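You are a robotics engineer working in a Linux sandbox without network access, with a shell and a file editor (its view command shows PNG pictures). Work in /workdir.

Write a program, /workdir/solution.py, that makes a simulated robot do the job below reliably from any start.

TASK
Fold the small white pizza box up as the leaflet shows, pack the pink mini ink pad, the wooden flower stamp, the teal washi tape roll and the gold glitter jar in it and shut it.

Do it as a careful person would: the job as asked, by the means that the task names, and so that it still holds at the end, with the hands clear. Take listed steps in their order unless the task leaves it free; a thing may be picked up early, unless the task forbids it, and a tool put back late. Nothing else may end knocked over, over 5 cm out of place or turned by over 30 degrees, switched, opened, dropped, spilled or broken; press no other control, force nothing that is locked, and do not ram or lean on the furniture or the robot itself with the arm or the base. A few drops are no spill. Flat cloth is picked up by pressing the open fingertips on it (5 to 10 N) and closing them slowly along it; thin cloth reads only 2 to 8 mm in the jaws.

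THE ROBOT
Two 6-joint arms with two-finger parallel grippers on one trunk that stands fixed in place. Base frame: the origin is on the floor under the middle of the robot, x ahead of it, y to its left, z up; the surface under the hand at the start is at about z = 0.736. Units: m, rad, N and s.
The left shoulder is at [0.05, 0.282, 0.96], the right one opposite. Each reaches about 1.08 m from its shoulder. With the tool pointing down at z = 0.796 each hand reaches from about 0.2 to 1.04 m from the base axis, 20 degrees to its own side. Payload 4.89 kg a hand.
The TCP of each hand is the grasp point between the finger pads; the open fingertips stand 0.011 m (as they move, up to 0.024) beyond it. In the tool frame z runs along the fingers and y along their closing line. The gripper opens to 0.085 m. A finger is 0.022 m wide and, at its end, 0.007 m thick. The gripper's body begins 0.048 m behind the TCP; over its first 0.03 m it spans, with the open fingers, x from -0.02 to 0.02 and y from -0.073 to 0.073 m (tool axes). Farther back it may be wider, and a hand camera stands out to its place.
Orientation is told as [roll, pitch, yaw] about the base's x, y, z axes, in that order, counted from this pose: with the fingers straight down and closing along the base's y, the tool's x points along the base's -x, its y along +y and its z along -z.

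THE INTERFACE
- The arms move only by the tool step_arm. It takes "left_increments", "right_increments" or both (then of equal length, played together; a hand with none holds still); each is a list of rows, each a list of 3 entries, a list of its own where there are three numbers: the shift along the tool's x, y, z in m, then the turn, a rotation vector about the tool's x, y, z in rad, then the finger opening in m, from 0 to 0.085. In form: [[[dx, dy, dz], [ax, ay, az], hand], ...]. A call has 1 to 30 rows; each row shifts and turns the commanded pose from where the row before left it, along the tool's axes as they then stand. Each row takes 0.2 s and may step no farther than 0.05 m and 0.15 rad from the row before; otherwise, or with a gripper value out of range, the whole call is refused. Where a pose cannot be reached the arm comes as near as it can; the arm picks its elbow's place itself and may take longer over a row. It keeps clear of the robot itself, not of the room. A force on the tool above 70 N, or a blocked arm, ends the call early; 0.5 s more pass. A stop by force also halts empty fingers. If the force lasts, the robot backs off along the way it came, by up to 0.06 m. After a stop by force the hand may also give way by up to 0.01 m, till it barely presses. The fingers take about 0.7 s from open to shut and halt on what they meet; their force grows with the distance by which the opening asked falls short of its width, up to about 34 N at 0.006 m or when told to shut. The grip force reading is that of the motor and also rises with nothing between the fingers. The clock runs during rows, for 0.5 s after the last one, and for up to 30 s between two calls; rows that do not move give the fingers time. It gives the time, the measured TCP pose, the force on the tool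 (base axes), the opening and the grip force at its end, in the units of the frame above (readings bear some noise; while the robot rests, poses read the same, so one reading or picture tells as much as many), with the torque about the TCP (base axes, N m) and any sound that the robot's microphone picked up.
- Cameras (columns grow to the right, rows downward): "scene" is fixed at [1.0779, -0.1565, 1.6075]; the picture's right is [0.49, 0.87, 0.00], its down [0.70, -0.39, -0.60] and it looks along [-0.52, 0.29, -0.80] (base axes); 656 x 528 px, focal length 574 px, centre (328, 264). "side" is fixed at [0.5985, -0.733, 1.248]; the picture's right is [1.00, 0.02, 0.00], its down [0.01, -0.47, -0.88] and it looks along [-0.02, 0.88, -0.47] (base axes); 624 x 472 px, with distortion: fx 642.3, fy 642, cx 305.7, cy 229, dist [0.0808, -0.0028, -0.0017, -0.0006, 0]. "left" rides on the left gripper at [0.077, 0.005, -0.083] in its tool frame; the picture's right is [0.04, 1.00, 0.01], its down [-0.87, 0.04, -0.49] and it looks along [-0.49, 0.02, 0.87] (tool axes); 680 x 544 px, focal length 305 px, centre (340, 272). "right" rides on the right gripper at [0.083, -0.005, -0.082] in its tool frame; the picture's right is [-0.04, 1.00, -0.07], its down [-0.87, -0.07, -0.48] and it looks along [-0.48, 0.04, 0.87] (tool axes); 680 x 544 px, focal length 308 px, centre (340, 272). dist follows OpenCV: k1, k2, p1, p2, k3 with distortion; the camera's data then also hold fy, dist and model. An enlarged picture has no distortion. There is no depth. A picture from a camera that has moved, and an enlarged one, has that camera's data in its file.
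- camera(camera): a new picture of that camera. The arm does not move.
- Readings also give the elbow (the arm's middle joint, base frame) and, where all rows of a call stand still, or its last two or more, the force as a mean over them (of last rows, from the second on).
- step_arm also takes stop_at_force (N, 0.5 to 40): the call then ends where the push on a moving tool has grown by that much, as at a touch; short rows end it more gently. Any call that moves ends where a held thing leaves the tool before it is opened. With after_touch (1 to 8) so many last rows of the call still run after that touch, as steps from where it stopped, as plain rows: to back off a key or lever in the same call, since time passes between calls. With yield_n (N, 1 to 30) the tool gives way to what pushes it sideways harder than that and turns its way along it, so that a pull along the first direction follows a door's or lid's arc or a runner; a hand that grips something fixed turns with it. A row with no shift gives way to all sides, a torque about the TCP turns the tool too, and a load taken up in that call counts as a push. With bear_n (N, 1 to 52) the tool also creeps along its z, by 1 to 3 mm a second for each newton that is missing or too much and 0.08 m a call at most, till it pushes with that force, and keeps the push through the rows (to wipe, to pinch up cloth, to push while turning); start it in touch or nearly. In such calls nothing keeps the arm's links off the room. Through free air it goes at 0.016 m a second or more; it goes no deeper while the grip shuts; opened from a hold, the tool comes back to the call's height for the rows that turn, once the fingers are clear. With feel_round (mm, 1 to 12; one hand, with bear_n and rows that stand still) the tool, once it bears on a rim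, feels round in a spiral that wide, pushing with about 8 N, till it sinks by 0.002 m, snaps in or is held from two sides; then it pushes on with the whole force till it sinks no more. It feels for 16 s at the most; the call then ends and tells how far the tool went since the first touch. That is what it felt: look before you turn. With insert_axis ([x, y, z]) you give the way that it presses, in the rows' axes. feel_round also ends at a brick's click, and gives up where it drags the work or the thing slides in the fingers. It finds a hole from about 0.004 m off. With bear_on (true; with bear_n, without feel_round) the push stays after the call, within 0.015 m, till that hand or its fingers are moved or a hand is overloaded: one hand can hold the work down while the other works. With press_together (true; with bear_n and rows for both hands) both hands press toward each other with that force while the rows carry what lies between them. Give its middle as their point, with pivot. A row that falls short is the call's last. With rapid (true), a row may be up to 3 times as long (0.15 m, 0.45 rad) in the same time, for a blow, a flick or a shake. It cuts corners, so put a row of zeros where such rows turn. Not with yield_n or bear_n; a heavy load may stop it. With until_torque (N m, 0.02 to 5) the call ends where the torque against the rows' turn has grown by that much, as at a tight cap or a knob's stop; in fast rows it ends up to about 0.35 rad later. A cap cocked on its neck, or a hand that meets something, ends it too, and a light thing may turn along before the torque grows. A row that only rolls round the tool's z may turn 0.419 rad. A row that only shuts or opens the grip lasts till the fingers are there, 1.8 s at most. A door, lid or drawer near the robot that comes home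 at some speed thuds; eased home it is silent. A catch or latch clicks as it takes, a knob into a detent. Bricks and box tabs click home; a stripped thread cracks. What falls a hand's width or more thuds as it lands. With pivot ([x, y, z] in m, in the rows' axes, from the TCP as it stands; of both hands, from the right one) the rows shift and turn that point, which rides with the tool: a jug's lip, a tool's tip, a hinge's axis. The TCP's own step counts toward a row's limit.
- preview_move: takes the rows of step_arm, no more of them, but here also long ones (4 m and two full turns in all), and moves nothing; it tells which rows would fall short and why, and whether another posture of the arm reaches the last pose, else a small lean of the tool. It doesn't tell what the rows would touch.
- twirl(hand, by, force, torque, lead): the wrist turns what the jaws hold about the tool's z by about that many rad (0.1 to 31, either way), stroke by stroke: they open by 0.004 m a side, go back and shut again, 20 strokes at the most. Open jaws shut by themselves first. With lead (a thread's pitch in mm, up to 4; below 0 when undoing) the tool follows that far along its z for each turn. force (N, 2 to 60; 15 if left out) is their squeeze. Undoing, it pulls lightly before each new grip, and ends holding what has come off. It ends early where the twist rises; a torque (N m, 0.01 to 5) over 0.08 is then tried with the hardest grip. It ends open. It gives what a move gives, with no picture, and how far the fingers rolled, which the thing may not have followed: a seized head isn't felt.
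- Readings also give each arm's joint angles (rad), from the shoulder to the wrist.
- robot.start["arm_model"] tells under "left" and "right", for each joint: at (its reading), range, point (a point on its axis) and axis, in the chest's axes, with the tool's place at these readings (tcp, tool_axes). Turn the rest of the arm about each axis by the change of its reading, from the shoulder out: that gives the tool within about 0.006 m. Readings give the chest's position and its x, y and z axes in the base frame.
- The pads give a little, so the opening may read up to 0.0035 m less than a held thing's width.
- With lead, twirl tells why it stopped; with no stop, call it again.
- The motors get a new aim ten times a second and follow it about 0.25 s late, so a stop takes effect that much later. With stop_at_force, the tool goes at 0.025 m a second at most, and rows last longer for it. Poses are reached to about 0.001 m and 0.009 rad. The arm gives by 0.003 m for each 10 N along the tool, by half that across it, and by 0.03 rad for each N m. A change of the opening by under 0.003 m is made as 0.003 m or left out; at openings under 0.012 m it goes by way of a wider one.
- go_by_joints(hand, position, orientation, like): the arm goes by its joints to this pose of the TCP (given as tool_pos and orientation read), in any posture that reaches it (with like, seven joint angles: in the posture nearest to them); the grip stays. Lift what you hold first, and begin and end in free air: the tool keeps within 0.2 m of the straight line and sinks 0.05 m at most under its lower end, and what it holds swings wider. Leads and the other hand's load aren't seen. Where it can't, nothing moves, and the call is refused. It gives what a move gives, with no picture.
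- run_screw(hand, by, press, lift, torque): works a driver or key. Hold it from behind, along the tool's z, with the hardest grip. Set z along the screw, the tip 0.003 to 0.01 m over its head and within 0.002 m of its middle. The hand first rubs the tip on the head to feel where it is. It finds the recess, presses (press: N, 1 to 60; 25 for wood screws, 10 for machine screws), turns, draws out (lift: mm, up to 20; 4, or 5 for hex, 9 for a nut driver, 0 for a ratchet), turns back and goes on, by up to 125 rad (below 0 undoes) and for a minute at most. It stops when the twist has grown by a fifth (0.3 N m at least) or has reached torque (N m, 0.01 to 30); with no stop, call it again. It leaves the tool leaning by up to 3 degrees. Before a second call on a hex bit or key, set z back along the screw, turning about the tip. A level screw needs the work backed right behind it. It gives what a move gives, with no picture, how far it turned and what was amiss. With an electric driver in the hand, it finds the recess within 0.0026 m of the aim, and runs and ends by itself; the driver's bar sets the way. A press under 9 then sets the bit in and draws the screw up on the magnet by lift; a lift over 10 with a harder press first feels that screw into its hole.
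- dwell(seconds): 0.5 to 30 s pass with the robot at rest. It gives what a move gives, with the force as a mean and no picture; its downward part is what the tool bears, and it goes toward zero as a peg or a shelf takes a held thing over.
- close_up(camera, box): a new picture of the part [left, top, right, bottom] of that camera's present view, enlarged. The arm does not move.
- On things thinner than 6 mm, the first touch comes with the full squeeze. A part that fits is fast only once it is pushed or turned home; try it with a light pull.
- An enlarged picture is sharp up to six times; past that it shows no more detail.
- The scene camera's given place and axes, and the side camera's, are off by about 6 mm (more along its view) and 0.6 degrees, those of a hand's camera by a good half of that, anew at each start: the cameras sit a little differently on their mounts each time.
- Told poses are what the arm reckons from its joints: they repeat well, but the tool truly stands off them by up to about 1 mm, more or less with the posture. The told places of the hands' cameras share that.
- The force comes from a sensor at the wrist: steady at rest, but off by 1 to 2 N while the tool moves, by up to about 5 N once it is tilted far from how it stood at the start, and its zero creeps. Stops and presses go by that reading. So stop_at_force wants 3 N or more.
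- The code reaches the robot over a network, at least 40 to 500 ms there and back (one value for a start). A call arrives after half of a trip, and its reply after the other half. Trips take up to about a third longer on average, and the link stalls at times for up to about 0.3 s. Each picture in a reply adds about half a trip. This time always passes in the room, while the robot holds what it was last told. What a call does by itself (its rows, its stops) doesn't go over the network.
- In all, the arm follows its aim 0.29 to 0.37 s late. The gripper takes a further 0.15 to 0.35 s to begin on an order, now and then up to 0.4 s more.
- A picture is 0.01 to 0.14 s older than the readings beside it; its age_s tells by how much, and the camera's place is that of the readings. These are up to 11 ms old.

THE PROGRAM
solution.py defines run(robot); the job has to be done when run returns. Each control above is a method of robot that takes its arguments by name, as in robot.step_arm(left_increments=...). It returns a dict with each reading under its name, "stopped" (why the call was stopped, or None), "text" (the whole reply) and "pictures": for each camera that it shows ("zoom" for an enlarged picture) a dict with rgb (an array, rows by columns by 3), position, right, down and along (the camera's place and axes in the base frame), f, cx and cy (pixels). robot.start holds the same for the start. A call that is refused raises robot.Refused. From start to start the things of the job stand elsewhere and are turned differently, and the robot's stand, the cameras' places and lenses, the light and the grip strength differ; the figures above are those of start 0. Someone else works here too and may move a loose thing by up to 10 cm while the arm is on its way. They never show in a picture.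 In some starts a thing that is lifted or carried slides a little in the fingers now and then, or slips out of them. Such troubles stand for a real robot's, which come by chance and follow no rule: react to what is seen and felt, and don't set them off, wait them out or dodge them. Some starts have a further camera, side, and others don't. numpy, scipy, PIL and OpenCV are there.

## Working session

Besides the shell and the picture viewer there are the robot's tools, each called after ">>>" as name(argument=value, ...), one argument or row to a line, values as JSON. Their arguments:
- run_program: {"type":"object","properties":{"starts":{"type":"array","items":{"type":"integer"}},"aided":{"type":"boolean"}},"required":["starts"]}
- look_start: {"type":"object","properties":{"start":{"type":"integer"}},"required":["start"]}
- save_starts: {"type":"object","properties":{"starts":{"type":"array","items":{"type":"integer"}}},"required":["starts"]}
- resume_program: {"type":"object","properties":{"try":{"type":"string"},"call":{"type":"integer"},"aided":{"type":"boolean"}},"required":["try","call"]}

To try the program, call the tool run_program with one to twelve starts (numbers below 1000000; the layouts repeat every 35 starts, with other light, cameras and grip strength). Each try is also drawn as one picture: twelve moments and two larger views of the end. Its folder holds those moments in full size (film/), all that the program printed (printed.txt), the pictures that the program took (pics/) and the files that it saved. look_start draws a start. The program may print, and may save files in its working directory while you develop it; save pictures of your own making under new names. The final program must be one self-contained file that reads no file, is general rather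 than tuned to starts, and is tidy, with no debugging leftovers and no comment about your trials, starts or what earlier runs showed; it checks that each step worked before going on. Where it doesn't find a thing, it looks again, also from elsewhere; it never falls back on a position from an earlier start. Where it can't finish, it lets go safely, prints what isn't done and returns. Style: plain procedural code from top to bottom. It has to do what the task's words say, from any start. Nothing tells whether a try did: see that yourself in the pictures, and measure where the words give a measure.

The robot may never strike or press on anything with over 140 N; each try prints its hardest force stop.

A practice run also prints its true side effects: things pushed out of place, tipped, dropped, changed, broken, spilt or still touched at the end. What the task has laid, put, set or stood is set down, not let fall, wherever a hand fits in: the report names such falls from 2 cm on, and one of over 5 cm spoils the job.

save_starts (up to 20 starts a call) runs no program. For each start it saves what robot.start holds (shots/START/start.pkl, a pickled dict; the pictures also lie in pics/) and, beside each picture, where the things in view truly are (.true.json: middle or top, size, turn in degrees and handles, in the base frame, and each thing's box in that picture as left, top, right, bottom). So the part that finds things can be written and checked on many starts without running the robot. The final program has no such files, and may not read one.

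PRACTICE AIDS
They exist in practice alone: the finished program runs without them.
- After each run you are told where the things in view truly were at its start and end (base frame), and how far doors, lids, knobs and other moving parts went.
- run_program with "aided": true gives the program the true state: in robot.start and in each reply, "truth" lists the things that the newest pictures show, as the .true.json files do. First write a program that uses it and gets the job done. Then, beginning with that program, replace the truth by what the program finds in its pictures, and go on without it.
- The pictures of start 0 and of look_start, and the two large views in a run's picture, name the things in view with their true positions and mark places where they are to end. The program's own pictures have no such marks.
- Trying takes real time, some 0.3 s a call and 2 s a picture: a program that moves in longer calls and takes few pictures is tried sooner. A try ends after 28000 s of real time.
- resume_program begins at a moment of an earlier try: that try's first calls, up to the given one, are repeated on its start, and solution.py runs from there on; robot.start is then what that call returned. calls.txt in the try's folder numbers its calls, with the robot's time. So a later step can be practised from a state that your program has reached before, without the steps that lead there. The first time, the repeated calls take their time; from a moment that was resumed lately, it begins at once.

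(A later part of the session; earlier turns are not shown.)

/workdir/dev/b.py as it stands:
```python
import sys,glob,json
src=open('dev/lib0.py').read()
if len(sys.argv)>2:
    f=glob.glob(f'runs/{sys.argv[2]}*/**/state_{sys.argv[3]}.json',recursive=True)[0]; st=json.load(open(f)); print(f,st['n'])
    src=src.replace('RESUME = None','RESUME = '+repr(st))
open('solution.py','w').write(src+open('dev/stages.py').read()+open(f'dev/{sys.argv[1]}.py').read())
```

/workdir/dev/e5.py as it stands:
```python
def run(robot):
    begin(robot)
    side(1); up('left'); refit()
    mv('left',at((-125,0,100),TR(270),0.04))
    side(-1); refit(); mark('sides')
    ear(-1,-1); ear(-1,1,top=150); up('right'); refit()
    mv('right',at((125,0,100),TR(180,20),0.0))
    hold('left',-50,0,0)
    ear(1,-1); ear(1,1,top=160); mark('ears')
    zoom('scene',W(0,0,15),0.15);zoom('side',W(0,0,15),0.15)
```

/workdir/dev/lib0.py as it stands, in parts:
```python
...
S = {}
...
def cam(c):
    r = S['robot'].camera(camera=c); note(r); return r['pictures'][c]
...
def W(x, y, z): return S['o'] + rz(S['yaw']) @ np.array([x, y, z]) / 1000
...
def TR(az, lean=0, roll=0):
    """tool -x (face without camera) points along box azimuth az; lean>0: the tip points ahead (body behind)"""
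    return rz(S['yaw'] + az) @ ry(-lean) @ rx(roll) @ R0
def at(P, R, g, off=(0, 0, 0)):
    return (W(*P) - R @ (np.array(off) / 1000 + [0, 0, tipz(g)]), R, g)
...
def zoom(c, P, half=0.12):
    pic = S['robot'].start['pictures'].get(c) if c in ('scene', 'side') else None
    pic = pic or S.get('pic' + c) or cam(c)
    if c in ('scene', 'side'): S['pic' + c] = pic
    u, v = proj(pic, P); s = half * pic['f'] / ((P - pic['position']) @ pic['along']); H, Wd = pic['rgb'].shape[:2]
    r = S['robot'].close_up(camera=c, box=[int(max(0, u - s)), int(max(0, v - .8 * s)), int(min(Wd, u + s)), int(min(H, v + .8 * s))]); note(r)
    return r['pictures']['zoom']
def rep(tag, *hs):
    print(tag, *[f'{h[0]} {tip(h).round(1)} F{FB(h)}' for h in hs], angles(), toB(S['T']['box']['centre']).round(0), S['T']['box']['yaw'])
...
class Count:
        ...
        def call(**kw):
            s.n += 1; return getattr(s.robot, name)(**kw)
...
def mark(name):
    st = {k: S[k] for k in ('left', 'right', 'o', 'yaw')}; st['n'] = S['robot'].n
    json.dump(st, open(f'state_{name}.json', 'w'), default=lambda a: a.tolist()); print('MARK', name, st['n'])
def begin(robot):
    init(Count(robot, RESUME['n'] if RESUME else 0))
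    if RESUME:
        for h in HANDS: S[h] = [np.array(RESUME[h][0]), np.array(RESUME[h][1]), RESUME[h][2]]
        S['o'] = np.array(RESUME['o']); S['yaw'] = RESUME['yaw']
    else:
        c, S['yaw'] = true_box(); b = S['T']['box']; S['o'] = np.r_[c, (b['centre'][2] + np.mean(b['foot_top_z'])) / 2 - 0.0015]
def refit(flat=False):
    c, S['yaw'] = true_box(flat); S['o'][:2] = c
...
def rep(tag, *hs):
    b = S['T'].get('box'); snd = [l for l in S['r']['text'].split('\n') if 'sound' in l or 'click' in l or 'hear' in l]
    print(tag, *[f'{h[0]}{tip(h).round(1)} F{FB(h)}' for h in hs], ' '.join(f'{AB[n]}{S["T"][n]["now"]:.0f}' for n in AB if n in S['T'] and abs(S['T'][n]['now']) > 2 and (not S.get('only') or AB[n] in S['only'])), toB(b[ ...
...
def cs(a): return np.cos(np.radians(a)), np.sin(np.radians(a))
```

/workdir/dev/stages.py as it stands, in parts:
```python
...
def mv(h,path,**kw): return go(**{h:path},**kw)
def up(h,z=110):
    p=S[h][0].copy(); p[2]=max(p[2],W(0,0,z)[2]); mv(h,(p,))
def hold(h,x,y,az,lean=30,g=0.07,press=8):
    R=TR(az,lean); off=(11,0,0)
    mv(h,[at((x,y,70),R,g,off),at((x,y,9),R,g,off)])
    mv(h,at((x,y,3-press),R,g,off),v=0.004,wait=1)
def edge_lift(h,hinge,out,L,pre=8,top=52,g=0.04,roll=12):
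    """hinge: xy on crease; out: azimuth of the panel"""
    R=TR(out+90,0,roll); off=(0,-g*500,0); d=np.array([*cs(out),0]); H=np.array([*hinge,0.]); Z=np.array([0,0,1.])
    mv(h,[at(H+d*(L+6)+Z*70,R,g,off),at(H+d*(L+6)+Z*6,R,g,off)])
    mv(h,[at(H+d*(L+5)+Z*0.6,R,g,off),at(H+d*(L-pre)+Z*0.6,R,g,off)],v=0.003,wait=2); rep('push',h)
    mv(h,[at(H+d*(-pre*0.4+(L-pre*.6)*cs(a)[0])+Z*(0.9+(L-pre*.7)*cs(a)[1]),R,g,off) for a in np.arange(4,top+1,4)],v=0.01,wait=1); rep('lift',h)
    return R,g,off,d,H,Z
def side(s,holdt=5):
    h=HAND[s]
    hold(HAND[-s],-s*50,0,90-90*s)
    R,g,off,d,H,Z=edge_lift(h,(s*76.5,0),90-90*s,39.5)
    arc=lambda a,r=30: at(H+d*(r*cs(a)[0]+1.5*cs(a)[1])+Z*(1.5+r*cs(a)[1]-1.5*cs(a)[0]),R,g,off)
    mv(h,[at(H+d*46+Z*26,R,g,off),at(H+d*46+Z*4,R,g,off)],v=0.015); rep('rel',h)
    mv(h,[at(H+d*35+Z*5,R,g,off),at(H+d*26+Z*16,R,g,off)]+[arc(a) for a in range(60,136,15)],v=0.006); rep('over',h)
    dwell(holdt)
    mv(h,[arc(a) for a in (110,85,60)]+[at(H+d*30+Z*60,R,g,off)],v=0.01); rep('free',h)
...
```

>>> run_program(
  starts=[0,18,30,35,23,6],
  aided=true,
)

```text
start 0: the program ran to its end; ended at 38 s after 16 calls; force stops 0; side effects: none; picture: runs/014_start0/film.png
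truly, at the start (base frame, m): small white pizza box middle [0.529, 0.179, 0.737], turned -103.0 degrees; pink mini ink pad middle [0.54, -0.125, 0.755], turned -128.0 degrees; small white pizza box inside top [0.531, 0.179, 0.738], turned -103.0 degrees; wooden flower stamp middle [0.573, -0.053, 0.756], turned -129.0 degrees; teal washi tape roll middle [0.61, -0.187, 0.753], turned 85.0 degrees; gold glitter jar middle [0.651, -0.105, 0.757], turned -58.0 degrees; small white pizza box left side middle [0.55, 0.273, 0.737], turned to 0.0 degrees (shut 90.0, open 0.0); small white pizza box left back ear middle [0.648, 0.25, 0.737], turned to 0.0 degrees (shut 90.0, open 0.0); small white pizza box back wall middle [0.628, 0.157, 0.737], turned to -0.0 degrees (shut 90.0, open 0.0); small white pizza box left front ear middle [0.451, 0.296, 0.737], turned to 0.0 degrees (shut 90.0, open 0.0); small white pizza box front wall middle [0.43, 0.202, 0.737], turned to -0.0 degrees (shut 90.0, open 0.0); small white pizza box wall top middle [0.408, 0.207, 0.737], turned to 0.0 degrees (shut 90.0, open 0.0); small white pizza box right side middle [0.508, 0.086, 0.737], turned to 0.0 degrees (shut 90.0, open 0.0); small white pizza box left lid wing middle [0.743, 0.219, 0.737], turned to 0.0 degrees (shut 90.0, open 0.0); small white pizza box right back ear middle [0.606, 0.064, 0.737], turned to 0.0 degrees (shut 90.0, open 0.0); small white pizza box lid middle [0.721, 0.135, 0.737], turned to 0.0 degrees (shut 90.0, open 0.0)
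truly, at the end (base frame, m): small white pizza box middle [0.539, 0.211, 0.737], turned -103.0 degrees; pink mini ink pad middle [0.54, -0.125, 0.755], turned -128.0 degrees; small white pizza box inside top [0.541, 0.21, 0.739], turned -103.0 degrees; wooden flower stamp middle [0.573, -0.053, 0.756], turned -129.0 degrees; teal washi tape roll middle [0.61, -0.187, 0.753], turned 85.0 degrees; gold glitter jar middle [0.651, -0.105, 0.757], turned -58.0 degrees; small white pizza box back wall middle [0.638, 0.187, 0.737], turned to 0.0 degrees (shut 90.0, open 0.0); small white pizza box left side middle [0.561, 0.304, 0.737], turned to 0.0 degrees (shut 90.0, open 0.0); small white pizza box left back ear middle [0.659, 0.281, 0.737], turned to 0.0 degrees (shut 90.0, open 0.0); small white pizza box right side middle [0.517, 0.117, 0.737], turned to 0.0 degrees (shut 90.0, open 0.0); small white pizza box right back ear middle [0.615, 0.094, 0.737], turned to 0.1 degrees (shut 90.0, open 0.0); small white pizza box front wall middle [0.441, 0.234, 0.737], turned to 0.0 degrees (shut 90.0, open 0.0); small white pizza box wall top middle [0.418, 0.239, 0.737], turned to -0.0 degrees (shut 90.0, open 0.0); small white pizza box lid middle [0.731, 0.166, 0.737], turned to -0.0 degrees (shut 90.0, open 0.0); small white pizza box left front ear middle [0.461, 0.327, 0.737], turned to 0.0 degrees (shut 90.0, open 0.0); small white pizza box right front ear middle [0.418, 0.14, 0.737], turned to 0.0 degrees (shut 90.0, open 0.0)
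truly, parts that move: small white pizza box left side turns from 90 (shut) to 0 (open) degrees: 0 at the start, 0 to 0 on the way, 0 at the end; small white pizza box left back ear turns from 90 (shut) to 0 (open) degrees: 0 at the start, 0 to 0 on the way, 0 at the end; small white pizza box back wall turns from 90 (shut) to 0 (open) degrees: -0 at the start, -0 to -0 on the way, 0 at the end; small white pizza box left front ear turns from 90 (shut) to 0 (open) degrees: 0 at the start, 0 to 0 on the way, 0 at the end; small white pizza box front wall turns from 90 (shut) to 0 (open) degrees: -0 at the start, -0 to -0 on the way, 0 at the end; small white pizza box wall top turns from 90 (shut) to 0 (open) degrees: 0 at the start, 0 to 0 on the way, -0 at the end; small white pizza box right side turns from 90 (shut) to 0 (open) degrees: 0 at the start, 0 to 0 on the way, 0 at the end; small white pizza box left lid wing turns from 90 (shut) to 0 (open) degrees: 0 at the start, 0 to 0 on the way, 0 at the end
('flat', array([-5.2, -0.3,  9.1]), np.float64(0.57))
('roll', array([-2.1,  0.1,  1.4]), np.float64(1.5))
('drag', array([ 5.7, -0.8, 13.3]), np.float64(0.43))
drag l[-37.9  41.5   2.2] F[ 5.8 -0.9 13.5]  [-32.   3.   2.] t0
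-0.18778715278925517

start 18: the program ran to its end; ended at 47 s after 16 calls; force stops 0; side effects: none; picture: runs/014_start18/film.png
truly, at the start (base frame, m): small white pizza box middle [0.553, 0.279, 0.75], turned -89.0 degrees; pink mini ink pad middle [0.408, -0.024, 0.768], turned -64.0 degrees; small white pizza box inside top [0.555, 0.279, 0.752], turned -89.0 degrees; wooden flower stamp middle [0.406, 0.052, 0.769], turned 38.0 degrees; teal washi tape roll middle [0.503, -0.027, 0.767], turned -70.0 degrees; gold glitter jar middle [0.485, 0.056, 0.771], turned 73.0 degrees; small white pizza box left side middle [0.55, 0.375, 0.75], turned to 0.0 degrees (shut 90.0, open 0.0); small white pizza box left front ear middle [0.448, 0.372, 0.75], turned to 0.0 degrees (shut 90.0, open 0.0); small goods board middle [0.449, -0.002, 0.753], turned 85.0 degrees; small white pizza box left back ear middle [0.651, 0.377, 0.75], turned to 0.0 degrees (shut 90.0, open 0.0); small white pizza box front wall middle [0.452, 0.276, 0.75], turned to -0.0 degrees (shut 90.0, open 0.0); small white pizza box wall top middle [0.429, 0.275, 0.75], turned to 0.0 degrees (shut 90.0, open 0.0); small white pizza box inner wall middle [0.406, 0.275, 0.75], turned to 0.0 degrees (shut 90.0, open 0.0); small white pizza box back wall middle [0.654, 0.281, 0.75], turned to -0.0 degrees (shut 90.0, open 0.0); small white pizza box right side middle [0.555, 0.182, 0.75], turned to 0.0 degrees (shut 90.0, open 0.0); small white pizza box right front ear middle [0.453, 0.18, 0.75], turned to 0.0 degrees (shut 90.0, open 0.0)
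truly, at the end (base frame, m): small white pizza box middle [0.554, 0.312, 0.75], turned -89.0 degrees; pink mini ink pad middle [0.408, -0.024, 0.768], turned -64.0 degrees; small white pizza box inside top [0.556, 0.312, 0.752], turned -89.0 degrees; wooden flower stamp middle [0.406, 0.052, 0.769], turned 38.0 degrees; teal washi tape roll middle [0.503, -0.027, 0.767], turned -70.0 degrees; gold glitter jar middle [0.485, 0.056, 0.771], turned 73.0 degrees; small white pizza box back wall middle [0.656, 0.314, 0.75], turned to 0.0 degrees (shut 90.0, open 0.0); small white pizza box left side middle [0.553, 0.408, 0.75], turned to 0.0 degrees (shut 90.0, open 0.0); small white pizza box left back ear middle [0.653, 0.41, 0.75], turned to 0.0 degrees (shut 90.0, open 0.0); small white pizza box right side middle [0.556, 0.216, 0.75], turned to 0.0 degrees (shut 90.0, open 0.0); small white pizza box right back ear middle [0.657, 0.218, 0.75], turned to 0.0 degrees (shut 90.0, open 0.0); small white pizza box front wall middle [0.453, 0.31, 0.75], turned to 0.0 degrees (shut 90.0, open 0.0); small white pizza box lid middle [0.752, 0.316, 0.75], turned to -0.0 degrees (shut 90.0, open 0.0); small white pizza box wall top middle [0.43, 0.31, 0.75], turned to -0.0 degrees (shut 90.0, open 0.0); small white pizza box left front ear middle [0.45, 0.406, 0.75], turned to 0.0 degrees (shut 90.0, open 0.0); small white pizza box right front ear middle [0.454, 0.214, 0.75], turned to 0.0 degrees (shut 90.0, open 0.0)
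truly, parts that move: small white pizza box left side turns from 90 (shut) to 0 (open) degrees: 0 at the start, 0 to 0 on the way, 0 at the end; small white pizza box left front ear turns from 90 (shut) to 0 (open) degrees: 0 at the start, 0 to 0 on the way, 0 at the end; small white pizza box left back ear turns from 90 (shut) to 0 (open) degrees: 0 at the start, 0 to 0 on the way, 0 at the end; small white pizza box front wall turns from 90 (shut) to 0 (open) degrees: -0 at the start, -0 to -0 on the way, 0 at the end; small white pizza box wall top turns from 90 (shut) to 0 (open) degrees: 0 at the start, 0 to 0 on the way, -0 at the end; small white pizza box inner wall turns from 90 (shut) to 0 (open) degrees: 0 at the start, 0 to 0 on the way, -0 at the end; small white pizza box back wall turns from 90 (shut) to 0 (open) degrees: -0 at the start, -0 to -0 on the way, 0 at the end; small white pizza box right side turns from 90 (shut) to 0 (open) degrees: 0 at the start, 0 to 0 on the way, 0 at the end
('flat', array([-4.9, -0.7,  8.6]), np.float64(0.58))
('roll', array([-1.4,  0.3,  1.4]), np.float64(1.02))
('drag', array([ 5.2, -1.3, 11.8]), np.float64(0.45))
drag l[-38.   41.1   1.7] F[ 5.  -1.3 12. ]  [-33.   2.   1.] t0
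-0.5215069147009928

start 30: the program ran to its end; ended at 39 s after 16 calls; force stops 0; side effects: none; picture: runs/014_start30/film.png
truly, at the start (base frame, m): small white pizza box middle [0.439, 0.216, 0.734], turned -101.0 degrees; pink mini ink pad middle [0.488, -0.039, 0.75], turned 6.0 degrees; small white pizza box inside top [0.441, 0.216, 0.736], turned -101.0 degrees; wooden flower stamp middle [0.508, -0.139, 0.753], turned 166.0 degrees; teal washi tape roll middle [0.569, -0.102, 0.75], turned 106.0 degrees; gold glitter jar middle [0.441, -0.095, 0.754], turned 165.0 degrees; small goods board middle [0.502, -0.087, 0.737], turned -140.0 degrees; small white pizza box left back ear middle [0.556, 0.291, 0.734], turned to 0.0 degrees (shut 90.0, open 0.0); small white pizza box left lid wing middle [0.652, 0.264, 0.734], turned to 0.0 degrees (shut 90.0, open 0.0); small white pizza box right back ear middle [0.52, 0.103, 0.734], turned to 0.0 degrees (shut 90.0, open 0.0); small white pizza box right lid wing middle [0.619, 0.094, 0.734], turned to 0.0 degrees (shut 90.0, open 0.0); small white pizza box back wall middle [0.539, 0.197, 0.734], turned to -0.0 degrees (shut 90.0, open 0.0); small white pizza box left side middle [0.457, 0.31, 0.734], turned to 0.0 degrees (shut 90.0, open 0.0); small white pizza box lid middle [0.633, 0.179, 0.734], turned to 0.0 degrees (shut 90.0, open 0.0); small white pizza box right side middle [0.421, 0.121, 0.734], turned to 0.0 degrees (shut 90.0, open 0.0); small white pizza box lid flap middle [0.723, 0.162, 0.734], turned to 0.0 degrees (shut 90.0, open 0.0)
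truly, at the end (base frame, m): small white pizza box middle [0.448, 0.249, 0.734], turned -101.0 degrees; pink mini ink pad middle [0.488, -0.039, 0.75], turned 6.0 degrees; small white pizza box inside top [0.45, 0.248, 0.736], turned -101.0 degrees; wooden flower stamp middle [0.508, -0.139, 0.753], turned 166.0 degrees; teal washi tape roll middle [0.569, -0.102, 0.75], turned 106.0 degrees; gold glitter jar middle [0.441, -0.095, 0.754], turned 165.0 degrees; small white pizza box back wall middle [0.548, 0.23, 0.734], turned to -0.0 degrees (shut 90.0, open 0.0); small white pizza box left side middle [0.466, 0.343, 0.734], turned to 0.0 degrees (shut 90.0, open 0.0); small white pizza box right side middle [0.43, 0.154, 0.734], turned to 0.0 degrees (shut 90.0, open 0.0); small white pizza box left back ear middle [0.565, 0.324, 0.734], turned to 0.0 degrees (shut 90.0, open 0.0); small white pizza box right back ear middle [0.529, 0.136, 0.734], turned to 0.1 degrees (shut 90.0, open 0.0); small white pizza box front wall middle [0.349, 0.268, 0.734], turned to 0.0 degrees (shut 90.0, open 0.0); small white pizza box lid middle [0.642, 0.212, 0.734], turned to 0.0 degrees (shut 90.0, open 0.0); small white pizza box wall top middle [0.326, 0.272, 0.734], turned to -0.0 degrees (shut 90.0, open 0.0); small white pizza box left front ear middle [0.366, 0.362, 0.734], turned to 0.0 degrees (shut 90.0, open 0.0); small white pizza box right front ear middle [0.33, 0.174, 0.734], turned to 0.0 degrees (shut 90.0, open 0.0)
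truly, parts that move: small white pizza box left back ear turns from 90 (shut) to 0 (open) degrees: 0 at the start, 0 to 0 on the way, 0 at the end; small white pizza box left lid wing turns from 90 (shut) to 0 (open) degrees: 0 at the start, 0 to 0 on the way, 0 at the end; small white pizza box right back ear turns from 90 (shut) to 0 (open) degrees: 0 at the start, 0 to 0.1 on the way, 0.1 at the end; small white pizza box right lid wing turns from 90 (shut) to 0 (open) degrees: 0 at the start, 0 to 0 on the way, 0 at the end; small white pizza box back wall turns from 90 (shut) to 0 (open) degrees: -0 at the start, -0 to -0 on the way, -0 at the end; small white pizza box left side turns from 90 (shut) to 0 (open) degrees: 0 at the start, 0 to 0 on the way, 0 at the end; small white pizza box lid turns from 90 (shut) to 0 (open) degrees: 0 at the start, 0 to 0 on the way, 0 at the end; small white pizza box right side turns from 90 (shut) to 0 (open) degrees: 0 at the start, 0 to 0 on the way, 0 at the end
('flat', array([-4.9,  0.3,  7.4]), np.float64(0.66))
('roll', array([-2.1, -0.1,  1.4]), np.float64(1.5))
('drag', array([ 5.1,  0.2, 12.7]), np.float64(0.4))
drag l[-37.7  40.9   1.7] F[ 5.2  0.3 12.7]  [-33.   2.   1.] t0
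-0.29665931944998647

start 35: the program ran to its end; ended at 43 s after 15 calls; force stops 0; side effects: none; picture: runs/014_start35/film.png
truly, at the start (base frame, m): small white pizza box middle [0.529, 0.18, 0.737], turned -103.0 degrees; pink mini ink pad middle [0.54, -0.125, 0.755], turned -128.0 degrees; small white pizza box inside top [0.531, 0.179, 0.738], turned -103.0 degrees; wooden flower stamp middle [0.573, -0.052, 0.756], turned -129.0 degrees; teal washi tape roll middle [0.611, -0.187, 0.753], turned 85.0 degrees; gold glitter jar middle [0.651, -0.104, 0.757], turned -58.0 degrees; small white pizza box left back ear middle [0.648, 0.251, 0.737], turned to 0.0 degrees (shut 90.0, open 0.0); small white pizza box left side middle [0.55, 0.273, 0.737], turned to 0.0 degrees (shut 90.0, open 0.0); small white pizza box back wall middle [0.628, 0.157, 0.737], turned to -0.0 degrees (shut 90.0, open 0.0); small white pizza box left lid wing middle [0.743, 0.22, 0.737], turned to 0.0 degrees (shut 90.0, open 0.0); small white pizza box lid middle [0.721, 0.136, 0.737], turned to 0.0 degrees (shut 90.0, open 0.0); small goods board middle [0.596, -0.11, 0.74], turned 77.0 degrees; small white pizza box right back ear middle [0.606, 0.064, 0.737], turned to 0.0 degrees (shut 90.0, open 0.0); small white pizza box left front ear middle [0.45, 0.296, 0.737], turned to 0.0 degrees (shut 90.0, open 0.0); small white pizza box right side middle [0.508, 0.086, 0.737], turned to 0.0 degrees (shut 90.0, open 0.0); small white pizza box front wall middle [0.43, 0.202, 0.737], turned to -0.0 degrees (shut 90.0, open 0.0)
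truly, at the end (base frame, m): small white pizza box middle [0.539, 0.211, 0.737], turned -103.0 degrees; pink mini ink pad middle [0.54, -0.125, 0.755], turned -128.0 degrees; small white pizza box inside top [0.54, 0.211, 0.739], turned -103.0 degrees; wooden flower stamp middle [0.573, -0.052, 0.756], turned -129.0 degrees; teal washi tape roll middle [0.611, -0.187, 0.753], turned 85.0 degrees; gold glitter jar middle [0.651, -0.104, 0.757], turned -58.0 degrees; small white pizza box back wall middle [0.637, 0.188, 0.737], turned to -0.0 degrees (shut 90.0, open 0.0); small white pizza box left side middle [0.56, 0.305, 0.737], turned to 0.0 degrees (shut 90.0, open 0.0); small white pizza box left back ear middle [0.658, 0.282, 0.737], turned to 0.0 degrees (shut 90.0, open 0.0); small white pizza box right side middle [0.517, 0.118, 0.737], turned to 0.0 degrees (shut 90.0, open 0.0); small white pizza box right back ear middle [0.615, 0.095, 0.737], turned to 0.0 degrees (shut 90.0, open 0.0); small white pizza box front wall middle [0.44, 0.234, 0.737], turned to 0.0 degrees (shut 90.0, open 0.0); small white pizza box lid middle [0.731, 0.166, 0.737], turned to 0.0 degrees (shut 90.0, open 0.0); small white pizza box wall top middle [0.418, 0.24, 0.737], turned to -0.0 degrees (shut 90.0, open 0.0); small white pizza box left front ear middle [0.461, 0.328, 0.737], turned to 0.0 degrees (shut 90.0, open 0.0); small white pizza box right front ear middle [0.417, 0.141, 0.737], turned to 0.0 degrees (shut 90.0, open 0.0)
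truly, parts that move: small white pizza box left back ear turns from 90 (shut) to 0 (open) degrees: 0 at the start, 0 to 0 on the way, 0 at the end; small white pizza box left side turns from 90 (shut) to 0 (open) degrees: 0 at the start, 0 to 0 on the way, 0 at the end; small white pizza box back wall turns from 90 (shut) to 0 (open) degrees: -0 at the start, -0 to -0 on the way, -0 at the end; small white pizza box left lid wing turns from 90 (shut) to 0 (open) degrees: 0 at the start, 0 to 0 on the way, 0 at the end; small white pizza box lid turns from 90 (shut) to 0 (open) degrees: 0 at the start, 0 to 0 on the way, 0 at the end; small white pizza box right back ear turns from 90 (shut) to 0 (open) degrees: 0 at the start, 0 to 0 on the way, 0 at the end; small white pizza box left front ear turns from 90 (shut) to 0 (open) degrees: 0 at the start, 0 to 0 on the way, 0 at the end; small white pizza box right side turns from 90 (shut) to 0 (open) degrees: 0 at the start, 0 to 0 on the way, 0 at the end
('flat', array([-4.4, -0.4,  7.6]), np.float64(0.58))
('roll', array([-1.5,  0.3,  1.7]), np.float64(0.9))
('drag', array([ 4.9, -0.6, 11.3]), np.float64(0.44))
drag l[-38.   41.1   2. ] F[ 5.3 -0.5 11.8]  [-33.   3.   2.] t0
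-0.17939454209961525

start 23: the program ran to its end; ended at 39 s after 16 calls; force stops 0; side effects: none; picture: runs/014_start23/film.png
truly, at the start (base frame, m): small white pizza box middle [0.422, 0.167, 0.734], turned -101.0 degrees; pink mini ink pad middle [0.378, -0.154, 0.75], turned -89.0 degrees; small white pizza box inside top [0.424, 0.167, 0.736], turned -101.0 degrees; wooden flower stamp middle [0.375, -0.07, 0.753], turned -75.0 degrees; teal washi tape roll middle [0.459, -0.143, 0.75], turned -177.0 degrees; gold glitter jar middle [0.431, -0.066, 0.753], turned 64.0 degrees; small white pizza box back wall middle [0.522, 0.147, 0.734], turned to -0.0 degrees (shut 90.0, open 0.0); small white pizza box left back ear middle [0.54, 0.241, 0.734], turned to 0.0 degrees (shut 90.0, open 0.0); small white pizza box lid middle [0.616, 0.128, 0.734], turned to 0.0 degrees (shut 90.0, open 0.0); small white pizza box left lid wing middle [0.635, 0.213, 0.734], turned to 0.0 degrees (shut 90.0, open 0.0); small white pizza box left side middle [0.441, 0.261, 0.734], turned to 0.0 degrees (shut 90.0, open 0.0); flowered tea towel middle [0.556, -0.515, 0.754], its own corners [[0.551, -0.365, 0.734], [0.611, -0.498, 0.735], [0.493, -0.591, 0.734], [0.575, -0.515, 0.797]], 22% lying open; small white pizza box right back ear middle [0.502, 0.053, 0.734], turned to 0.0 degrees (shut 90.0, open 0.0); small white pizza box right lid wing middle [0.601, 0.043, 0.734], turned to 0.0 degrees (shut 90.0, open 0.0); small white pizza box right side middle [0.403, 0.073, 0.734], turned to 0.0 degrees (shut 90.0, open 0.0); small white pizza box lid flap middle [0.706, 0.11, 0.734], turned to 0.0 degrees (shut 90.0, open 0.0)
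truly, at the end (base frame, m): small white pizza box middle [0.432, 0.2, 0.734], turned -102.0 degrees; pink mini ink pad middle [0.378, -0.154, 0.75], turned -89.0 degrees; small white pizza box inside top [0.433, 0.199, 0.736], turned -102.0 degrees; wooden flower stamp middle [0.375, -0.07, 0.753], turned -75.0 degrees; teal washi tape roll middle [0.459, -0.143, 0.75], turned -177.0 degrees; gold glitter jar middle [0.431, -0.066, 0.753], turned 64.0 degrees; small white pizza box back wall middle [0.531, 0.179, 0.734], turned to 0.0 degrees (shut 90.0, open 0.0); small white pizza box left side middle [0.451, 0.294, 0.734], turned to 0.0 degrees (shut 90.0, open 0.0); small white pizza box right side middle [0.412, 0.105, 0.734], turned to 0.0 degrees (shut 90.0, open 0.0); small white pizza box left back ear middle [0.55, 0.273, 0.734], turned to 0.0 degrees (shut 90.0, open 0.0); small white pizza box right back ear middle [0.511, 0.085, 0.734], turned to 0.1 degrees (shut 90.0, open 0.0); small white pizza box front wall middle [0.332, 0.22, 0.734], turned to 0.0 degrees (shut 90.0, open 0.0); small white pizza box lid middle [0.625, 0.159, 0.734], turned to -0.0 degrees (shut 90.0, open 0.0); small white pizza box wall top middle [0.31, 0.225, 0.734], turned to -0.0 degrees (shut 90.0, open 0.0); small white pizza box left front ear middle [0.351, 0.314, 0.734], turned to 0.0 degrees (shut 90.0, open 0.0); small white pizza box right front ear middle [0.312, 0.126, 0.734], turned to 0.0 degrees (shut 90.0, open 0.0)
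truly, parts that move: small white pizza box back wall turns from 90 (shut) to 0 (open) degrees: -0 at the start, -0 to -0 on the way, 0 at the end; small white pizza box left back ear turns from 90 (shut) to 0 (open) degrees: 0 at the start, 0 to 0 on the way, 0 at the end; small white pizza box lid turns from 90 (shut) to 0 (open) degrees: 0 at the start, 0 to 0 on the way, -0 at the end; small white pizza box left lid wing turns from 90 (shut) to 0 (open) degrees: 0 at the start, 0 to 0 on the way, 0 at the end; small white pizza box left side turns from 90 (shut) to 0 (open) degrees: 0 at the start, 0 to 0 on the way, 0 at the end; small white pizza box right back ear turns from 90 (shut) to 0 (open) degrees: 0 at the start, 0 to 0.1 on the way, 0.1 at the end; small white pizza box right lid wing turns from 90 (shut) to 0 (open) degrees: 0 at the start, 0 to 0 on the way, 0 at the end; small white pizza box right side turns from 90 (shut) to 0 (open) degrees: 0 at the start, 0 to 0 on the way, 0 at the end
('flat', array([-6.1, -0.3,  9.3]), np.float64(0.66))
('roll', array([-1.7,  0.4,  2.1]), np.float64(0.83))
('drag', array([ 5.2, -0.8, 12.9]), np.float64(0.41))
drag l[-38.2  41.5   1.9] F[ 5.1 -0.5 12.6]  [-33.   2.   1.] t0
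-0.6618597649481472

start 6: the program ran to its end; ended at 43 s after 17 calls; force stops 0; side effects: none; picture: runs/014_start6/film.png
truly, at the start (base frame, m): small white pizza box middle [0.672, 0.204, 0.735], turned -92.0 degrees; pink mini ink pad middle [0.621, -0.18, 0.751], turned 18.0 degrees; small white pizza box inside top [0.674, 0.204, 0.736], turned -92.0 degrees; wooden flower stamp middle [0.532, -0.118, 0.754], turned 97.0 degrees; teal washi tape roll middle [0.543, -0.188, 0.752], turned -67.0 degrees; gold glitter jar middle [0.584, -0.133, 0.755], turned 112.0 degrees; small white pizza box left front ear middle [0.573, 0.304, 0.735], turned to 0.0 degrees (shut 90.0, open 0.0); small white pizza box inner wall middle [0.525, 0.209, 0.735], turned to 0.0 degrees (shut 90.0, open 0.0); small white pizza box wall top middle [0.548, 0.208, 0.735], turned to 0.0 degrees (shut 90.0, open 0.0); small white pizza box front wall middle [0.571, 0.208, 0.735], turned to -0.0 degrees (shut 90.0, open 0.0); small white pizza box left side middle [0.675, 0.3, 0.735], turned to 0.0 degrees (shut 90.0, open 0.0); small white pizza box right front ear middle [0.566, 0.112, 0.735], turned to 0.0 degrees (shut 90.0, open 0.0); flowered tea towel middle [0.632, -0.501, 0.755], its own corners [[0.649, -0.351, 0.734], [0.689, -0.491, 0.736], [0.558, -0.566, 0.735], [0.651, -0.503, 0.797]], 22% lying open; small goods board middle [0.56, -0.164, 0.737], turned 104.0 degrees; small white pizza box right side middle [0.669, 0.108, 0.735], turned to 0.0 degrees (shut 90.0, open 0.0); small white pizza box left back ear middle [0.776, 0.296, 0.735], turned to 0.0 degrees (shut 90.0, open 0.0)
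truly, at the end (base frame, m): small white pizza box middle [0.675, 0.237, 0.735], turned -92.0 degrees; pink mini ink pad middle [0.621, -0.18, 0.751], turned 18.0 degrees; small white pizza box inside top [0.677, 0.237, 0.736], turned -92.0 degrees; wooden flower stamp middle [0.532, -0.118, 0.754], turned 97.0 degrees; teal washi tape roll middle [0.543, -0.188, 0.752], turned -67.0 degrees; gold glitter jar middle [0.584, -0.133, 0.755], turned 112.0 degrees; small white pizza box back wall middle [0.776, 0.233, 0.735], turned to 0.0 degrees (shut 90.0, open 0.0); small white pizza box left side middle [0.679, 0.333, 0.735], turned to 0.0 degrees (shut 90.0, open 0.0); small white pizza box left back ear middle [0.779, 0.329, 0.735], turned to 0.0 degrees (shut 90.0, open 0.0); small white pizza box right side middle [0.671, 0.141, 0.735], turned to 0.0 degrees (shut 90.0, open 0.0); small white pizza box right back ear middle [0.772, 0.137, 0.735], turned to 0.0 degrees (shut 90.0, open 0.0); small white pizza box front wall middle [0.574, 0.241, 0.735], turned to 0.0 degrees (shut 90.0, open 0.0); small white pizza box lid middle [0.872, 0.229, 0.735], turned to -0.0 degrees (shut 90.0, open 0.0); small white pizza box wall top middle [0.551, 0.242, 0.735], turned to -0.0 degrees (shut 90.0, open 0.0); small white pizza box left front ear middle [0.576, 0.337, 0.735], turned to 0.0 degrees (shut 90.0, open 0.0); small white pizza box right front ear middle [0.569, 0.145, 0.735], turned to 0.0 degrees (shut 90.0, open 0.0)
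truly, parts that move: small white pizza box left front ear turns from 90 (shut) to 0 (open) degrees: 0 at the start, 0 to 0 on the way, 0 at the end; small white pizza box inner wall turns from 90 (shut) to 0 (open) degrees: 0 at the start, 0 to 0 on the way, -0 at the end; small white pizza box wall top turns from 90 (shut) to 0 (open) degrees: 0 at the start, 0 to 0 on the way, -0 at the end; small white pizza box front wall turns from 90 (shut) to 0 (open) degrees: -0 at the start, -0 to -0 on the way, 0 at the end; small white pizza box left side turns from 90 (shut) to 0 (open) degrees: 0 at the start, 0 to 0 on the way, 0 at the end; small white pizza box right front ear turns from 90 (shut) to 0 (open) degrees: 0 at the start, 0 to 0 on the way, 0 at the end; small white pizza box right side turns from 90 (shut) to 0 (open) degrees: 0 at the start, 0 to 0 on the way, 0 at the end; small white pizza box left back ear turns from 90 (shut) to 0 (open) degrees: 0 at the start, 0 to 0 on the way, 0 at the end
('flat', array([-7. , -1.9,  9.5]), np.float64(0.76))
('roll', array([-0.9, -0.9,  1.8]), np.float64(0.71))
('drag', array([4.8, 0.4, 9.1]), np.float64(0.53))
drag l[-37.7  41.1   1.7] F[ 5.   0.3 10.3]  [-33.   2.   2.] t0
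0.0018689219929797218
```

```bash
cd /workdir
python3 - <<'E'
s=open('dev/stages.py').read()
s=s.replace("g=0.07,press=8","g=0.07,press=12").replace("pre=8,top=52,g=0.04,roll=12):","pre=14,top=48,g=0.04,roll=10,k=1):")
s=s.replace("R=TR(out+90,0,roll); off=(0,-g*500,0)","R=TR(out+90*k,0,roll*k); off=(0,-g*500*k,0)")
s=s.replace("d*(-pre*0.4+(L-pre*.6)*cs(a)[0])+Z*(0.9+(L-pre*.7)*cs(a)[1])","d*(L*cs(a)[0]-pre)+Z*(0.9+0.92*L*cs(a)[1])")
s=s.replace("90-90*s,39.5)","90-90*s,39.5,k=s)")
open('dev/stages.py','w').write(s)
E
sed -i 's/TR(270)/TR(90)/' dev/e5.py; python3 dev/b.py e5
```

```text
(no output)
```

>>> run_program(
  starts=[0],
  aided=true,
)

```text
start 0: the program ran to its end; ended at 109 s after 40 calls; force stops 0; side effects: kit box is still touched; picture: runs/015_start0/film.png
truly, at the start (base frame, m): small white pizza box middle [0.529, 0.179, 0.737], turned -103.0 degrees; pink mini ink pad middle [0.54, -0.125, 0.755], turned -128.0 degrees; small white pizza box inside top [0.531, 0.179, 0.738], turned -103.0 degrees; wooden flower stamp middle [0.573, -0.053, 0.756], turned -129.0 degrees; teal washi tape roll middle [0.61, -0.187, 0.753], turned 85.0 degrees; gold glitter jar middle [0.651, -0.105, 0.757], turned -58.0 degrees; small white pizza box left side middle [0.55, 0.273, 0.737], turned to 0.0 degrees (shut 90.0, open 0.0); small white pizza box left back ear middle [0.648, 0.25, 0.737], turned to 0.0 degrees (shut 90.0, open 0.0); small white pizza box back wall middle [0.628, 0.157, 0.737], turned to -0.0 degrees (shut 90.0, open 0.0); small white pizza box left front ear middle [0.451, 0.296, 0.737], turned to 0.0 degrees (shut 90.0, open 0.0); small white pizza box front wall middle [0.43, 0.202, 0.737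], turned to -0.0 degrees (shut 90.0, open 0.0); small white pizza box wall top middle [0.408, 0.207, 0.737], turned to 0.0 degrees (shut 90.0, open 0.0); small white pizza box right side middle [0.508, 0.086, 0.737], turned to 0.0 degrees (shut 90.0, open 0.0); small white pizza box left lid wing middle [0.743, 0.219, 0.737], turned to 0.0 degrees (shut 90.0, open 0.0); small white pizza box right back ear middle [0.606, 0.064, 0.737], turned to 0.0 degrees (shut 90.0, open 0.0); small white pizza box lid middle [0.721, 0.135, 0.737], turned to 0.0 degrees (shut 90.0, open 0.0)
truly, at the end (base frame, m): small white pizza box middle [0.532, 0.179, 0.737], turned -103.0 degrees; pink mini ink pad middle [0.54, -0.125, 0.755], turned -128.0 degrees; small white pizza box inside top [0.533, 0.179, 0.738], turned -103.0 degrees; wooden flower stamp middle [0.573, -0.053, 0.756], turned -129.0 degrees; teal washi tape roll middle [0.61, -0.187, 0.753], turned 85.0 degrees; gold glitter jar middle [0.651, -0.105, 0.757], turned -58.0 degrees; small white pizza box left side middle [0.55, 0.262, 0.755], turned to 65.5 degrees (shut 90.0, open 0.0); small white pizza box right back ear middle [0.597, 0.099, 0.764], turned to 82.6 degrees (shut 90.0, open 0.0); small white pizza box left front ear middle [0.468, 0.258, 0.765], turned to 86.5 degrees (shut 90.0, open 0.0); small white pizza box left back ear middle [0.627, 0.224, 0.764], turned to 76.5 degrees (shut 90.0, open 0.0); small white pizza box back wall middle [0.631, 0.157, 0.737], turned to 0.1 degrees (shut 90.0, open 0.0); small white pizza box front wall middle [0.433, 0.201, 0.737], turned to 0.3 degrees (shut 90.0, open 0.0); small white pizza box right side middle [0.513, 0.097, 0.755], turned to 65.8 degrees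 (shut 90.0, open 0.0); small white pizza box right lid wing middle [0.708, 0.051, 0.737], turned to 0.0 degrees (shut 90.0, open 0.0); small white pizza box wall top middle [0.411, 0.206, 0.737], turned to -0.0 degrees (shut 90.0, open 0.0); small white pizza box right front ear middle [0.441, 0.136, 0.765], turned to 87.0 degrees (shut 90.0, open 0.0)
truly, parts that move: small white pizza box left side turns from 90 (shut) to 0 (open) degrees: 0 at the start, 0 to 121.1 on the way, 65.5 at the end; small white pizza box left back ear turns from 90 (shut) to 0 (open) degrees: 0 at the start, 0 to 147.9 on the way, 76.5 at the end; small white pizza box back wall turns from 90 (shut) to 0 (open) degrees: -0 at the start, -0 to 0.1 on the way, 0.1 at the end; small white pizza box left front ear turns from 90 (shut) to 0 (open) degrees: 0 at the start, 0 to 165.6 on the way, 86.5 at the end; small white pizza box front wall turns from 90 (shut) to 0 (open) degrees: -0 at the start, -0 to 0.3 on the way, 0.3 at the end; small white pizza box wall top turns from 90 (shut) to 0 (open) degrees: 0 at the start, 0 to 0 on the way, -0 at the end; small white pizza box right side turns from 90 (shut) to 0 (open) degrees: 0 at the start, 0 to 122 on the way, 65.8 at the end; small white pizza box left lid wing turns from 90 (shut) to 0 (open) degrees: 0 at the start, 0 to 0 on the way, 0 at the end
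push r[89.  -0.1  4.1] F[18.3  0.6  2.8]  [-5.  1.  2.] t0
lift r[73.3  0.1 34.8] F[14.1 -0.4  8.6] RS52 [-5.  1.  2.] t0
rel r[103.3  -0.9   8.1] F[0.1 0.4 0.7] RS23 [-5.  1.  2.] t0
over r[37.1 -0.2 29.9] F[ 3.2 -0.6  6.1] RS121 [-5.  1.  2.] t0
free r[86.4 -0.5 63.4] F[0.6 0.1 0.2] RS70 [-5.  1.  2.] t0
push l[-88.    0.6   4.7] F[-16.1   1.5   0.1] RS70 [6. 0. 2.] t0
lift l[-73.4   0.7  34.6] F[-12.4   0.1   6.4] LS51 RS70 [6. 0. 2.] t0
rel l[-102.2   -0.7    7.7] F[-0.6 -0.4  0.1] LS22 RS70 [6. 1. 2.] t0
over l[-37.6   0.1  29.5] F[-4.3  1.2  4.4] LS120 RS70 [5. 1. 2.] t0
free l[-86.1  -0.5  63.6] F[-0.2 -0.7 -1. ] LS70 RS70 [5. 1. 2.] t0
MARK sides 21
ear l[-64.2 -51.8  22.5] F[ 0.  -0.9  0. ] LS65 RS70 LFE166 [-0.  0.  2.] t0
free LS65 RS70 LFE86 [-0.  0.  2.] t0
ear l[-56.5  58.8  25.8] F[ 0.9  0.2 -0.3] LS66 RS70 LBE148 LFE86 [-1. -0.  2.] t0
free LS66 RS70 LBE76 LFE86 [-1. -0.  2.] t0
ear r[ 64.6 -51.   22.9] F[-0.  -0.4  0.5] LS66 RS66 LBE76 LFE86 RFE167 [-0. -0.  2.] t0
free LS66 RS66 LBE76 LFE86 RFE87 [-0.  1.  2.] t0
ear r[59.8 55.1 24.8] F[0.1 0.8 1. ] LS66 RS66 LBE76 RBE159 LFE86 RFE87 [-0.  1.  2.] t0
free LS66 RS66 LBE76 RBE83 LFE86 RFE87 [-0.  1.  2.] t0
MARK ears 38
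```

```bash
cd /workdir && cat > dev/e7.py <<'E'
def run(robot):
    begin(robot); S['only']=['LS','RS','LFE','RFE','FW','WT','IW']
    up('left',50); refit()
    hold('left',-45,20,0,g=0.05)
    up('right',100)
    h='right'
    R,g,off,d,H,Z=edge_lift(h,(0,-81.6),-90,82.4,pre=7,top=52,k=-1)
    mv(h,[at(H+d*92+Z*62,R,g,off)],v=0.015); rep('rel',h)
    R=TR(180); g=0.04
    B=lambda y,z,g=0.04: at((0,y-g*500,z),R,g)
    mv(h,[B(-185,70),B(-185,15)]); rep('under',h)
    mv(h,[B(-81.6-70*cs(a)[0]-7,70*cs(a)[1]) for a in range(15,91,15)],v=0.01); rep('up',h)
    mark('fw')
    for a in [15,30,45,60,75,90]:
        mv(h,B(-80+33*cs(a)[1]-4,42+31*cs(a)[0]),v=0.005,wait=2); rep(a,h)
        if a in (45,90): zoom('side',W(0,-70,25),0.09)
    for a in [20,40,60,75,90]:
        y=-73.7+24*cs(a)[0]; z=42-24*cs(a)[1]
        mv(h,B(y,z,(y+83.3)/1000),v=0.003,wait=3); rep(a,h)
        if a in (40,90): zoom('side',W(0,-70,25),0.09)
    mv(h,(None,None,0.0),wait=3); rep('sq',h); print(S['r']['right_grip_width'])
    mv(h,(None,None,0.04),wait=3); rep('open',h)
    up(h,120); rep('up',h); cam('right');zoom('scene',W(0,-30,25),0.12)
    mark('front')
E
python3 dev/b.py e7 015 ears
```

```text
runs/015_start0/state_ears.json 38
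```

>>> resume_program(
  try="015_start0",
  call=38,
  aided=true,
)

```text
start 0: the program ran to its end; ended at 155 s after 33 calls; force stops 0; side effects: kit box is still touched; picture: runs/016_start0/film.png
truly, at the start (base frame, m): small white pizza box middle [0.529, 0.179, 0.737], turned -103.0 degrees; pink mini ink pad middle [0.54, -0.125, 0.755], turned -128.0 degrees; small white pizza box inside top [0.531, 0.179, 0.738], turned -103.0 degrees; wooden flower stamp middle [0.573, -0.053, 0.756], turned -129.0 degrees; teal washi tape roll middle [0.61, -0.187, 0.753], turned 85.0 degrees; gold glitter jar middle [0.651, -0.105, 0.757], turned -58.0 degrees; small white pizza box left side middle [0.55, 0.273, 0.737], turned to 0.0 degrees (shut 90.0, open 0.0); small white pizza box left back ear middle [0.648, 0.25, 0.737], turned to 0.0 degrees (shut 90.0, open 0.0); small white pizza box back wall middle [0.628, 0.157, 0.737], turned to -0.0 degrees (shut 90.0, open 0.0); small white pizza box left front ear middle [0.451, 0.296, 0.737], turned to 0.0 degrees (shut 90.0, open 0.0); small white pizza box front wall middle [0.43, 0.202, 0.737], turned to -0.0 degrees (shut 90.0, open 0.0); small white pizza box wall top middle [0.408, 0.207, 0.737], turned to 0.0 degrees (shut 90.0, open 0.0); small white pizza box right side middle [0.508, 0.086, 0.737], turned to 0.0 degrees (shut 90.0, open 0.0); small white pizza box left lid wing middle [0.743, 0.219, 0.737], turned to 0.0 degrees (shut 90.0, open 0.0); small white pizza box right back ear middle [0.606, 0.064, 0.737], turned to 0.0 degrees (shut 90.0, open 0.0); small white pizza box lid middle [0.721, 0.135, 0.737], turned to 0.0 degrees (shut 90.0, open 0.0)
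truly, at the end (base frame, m): small white pizza box middle [0.533, 0.18, 0.737], turned -102.0 degrees; pink mini ink pad middle [0.54, -0.125, 0.755], turned -128.0 degrees; small white pizza box inside top [0.535, 0.18, 0.738], turned -102.0 degrees; wooden flower stamp middle [0.573, -0.053, 0.756], turned -129.0 degrees; teal washi tape roll middle [0.61, -0.187, 0.753], turned 85.0 degrees; gold glitter jar middle [0.651, -0.105, 0.757], turned -58.0 degrees; small white pizza box left side middle [0.551, 0.263, 0.755], turned to 65.5 degrees (shut 90.0, open 0.0); small white pizza box left back ear middle [0.629, 0.225, 0.764], turned to 76.5 degrees (shut 90.0, open 0.0); small white pizza box back wall middle [0.632, 0.158, 0.737], turned to 0.1 degrees (shut 90.0, open 0.0); small white pizza box left front ear middle [0.469, 0.258, 0.765], turned to 86.5 degrees (shut 90.0, open 0.0); small white pizza box right front ear middle [0.442, 0.136, 0.765], turned to 87.0 degrees (shut 90.0, open 0.0); small white pizza box front wall middle [0.434, 0.202, 0.737], turned to 1.2 degrees (shut 90.0, open 0.0); small white pizza box right back ear middle [0.599, 0.1, 0.764], turned to 82.6 degrees (shut 90.0, open 0.0); small white pizza box wall top middle [0.412, 0.206, 0.738], turned to -0.7 degrees (shut 90.0, open 0.0); small white pizza box right side middle [0.515, 0.097, 0.755], turned to 65.8 degrees (shut 90.0, open 0.0); small white pizza box inner wall middle [0.39, 0.211, 0.738], turned to -0.6 degrees (shut 90.0, open 0.0)
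truly, parts that move: small white pizza box left side turns from 90 (shut) to 0 (open) degrees: 0 at the start, 0 to 121.1 on the way, 65.5 at the end; small white pizza box left back ear turns from 90 (shut) to 0 (open) degrees: 0 at the start, 0 to 147.9 on the way, 76.5 at the end; small white pizza box back wall turns from 90 (shut) to 0 (open) degrees: -0 at the start, -0 to 0.1 on the way, 0.1 at the end; small white pizza box left front ear turns from 90 (shut) to 0 (open) degrees: 0 at the start, 0 to 165.6 on the way, 86.5 at the end; small white pizza box front wall turns from 90 (shut) to 0 (open) degrees: -0 at the start, -0 to 1.2 on the way, 1.2 at the end; small white pizza box wall top turns from 90 (shut) to 0 (open) degrees: 0 at the start, -0.7 to 0 on the way, -0.7 at the end; small white pizza box right side turns from 90 (shut) to 0 (open) degrees: 0 at the start, 0 to 122 on the way, 65.8 at the end; small white pizza box left lid wing turns from 90 (shut) to 0 (open) degrees: 0 at the start, 0 to 0 on the way, 0 at the end
push r[  -0.6 -141.8    4.3] F[  2.8 -11.3   0.4] LS66 RS66 LFE86 RFE87 [-1.  1.  2.] t0
lift r[  -0.4 -105.2   64.6] F[ 1.   0.  -0.3] LS66 RS66 LFE86 RFE87 [-1.  1.  2.] t0
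rel r[  -0.7 -152.9   65.5] F[ 1.2  0.3 -0.3] LS66 RS66 LFE86 RFE87 [-1.  1.  2.] t0
under r[  -0.6 -204.6   14.8] F[0.2 0.3 0.5] LS66 RS66 LFE86 RFE87 [-1.  1.  2.] t0
up r[  -0.5 -108.3   69.9] F[-0.  -0.7  0. ] LS66 RS66 LFE86 RFE87 [-1.  1.  2.] t0
MARK fw 49
15 r[ -0.1 -95.2  71.8] F[ 0.6 -0.9 -0.3] LS66 RS66 LFE86 RFE87 [-1.  1.  2.] t0
30 r[ -0.3 -86.7  68.8] F[ 0.1 -0.2  0. ] LS66 RS66 LFE86 RFE87 [-1.  1.  2.] t0
45 r[ -0.2 -79.6  64.2] F[ 0.7 -0.   0.8] LS66 RS66 LFE86 RFE87 [-1.  1.  2.] t0
60 r[ -0.8 -74.9  57.8] F[ 0.5 -0.8  0.5] LS66 RS66 LFE86 RFE87 [-1.  1.  2.] t0
75 r[ -0.6 -71.6  50.3] F[0.3 0.5 0.4] LS66 RS66 LFE86 RFE87 [-1.  1.  2.] t0
90 r[ -0.2 -70.3  42.3] F[0.4 0.2 0.1] LS66 RS66 LFE86 RFE87 [-1.  1.  2.] t0
20 r[ -0.7 -66.5  34.2] F[0.6 0.  0.7] LS66 RS66 LFE86 RFE87 [-1.  1.  2.] t0
40 r[ -0.1 -68.3  27. ] F[0.2 0.2 0.6] LS66 RS66 LFE86 RFE87 [-1.  1.  2.] t0
60 r[ -0.7 -71.9  21.7] F[0.8 0.5 0.3] LS66 RS66 LFE86 RFE87 [-1.  1.  2.] t0
75 r[ -0.6 -74.6  18.7] F[0.1 0.2 0.3] LS66 RS66 LFE86 RFE87 [-1.  1.  2.] t0
90 r[ -0.7 -77.7  18.2] F[-0.7  0.5  0. ] LS66 RS66 LFE86 RFE87 [-1.  1.  2.] t0
sq r[ -0.5 -78.   18.6] F[-0.8  0.4 -0.2] LS66 RS66 LFE86 RFE87 [-1.  1.  2.] t0
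0.0
open r[ -0.4 -77.6  19.6] F[-0.5 -0.1  0.7] LS66 RS66 LFE86 RFE87 [-1.  1.  2.] t0
up r[ -0.5 -78.2  98.1] F[ 0.9 -0.3 -0.6] LS66 RS66 LFE86 RFE87 [-1.  1.  2.] t0
MARK front 71
```

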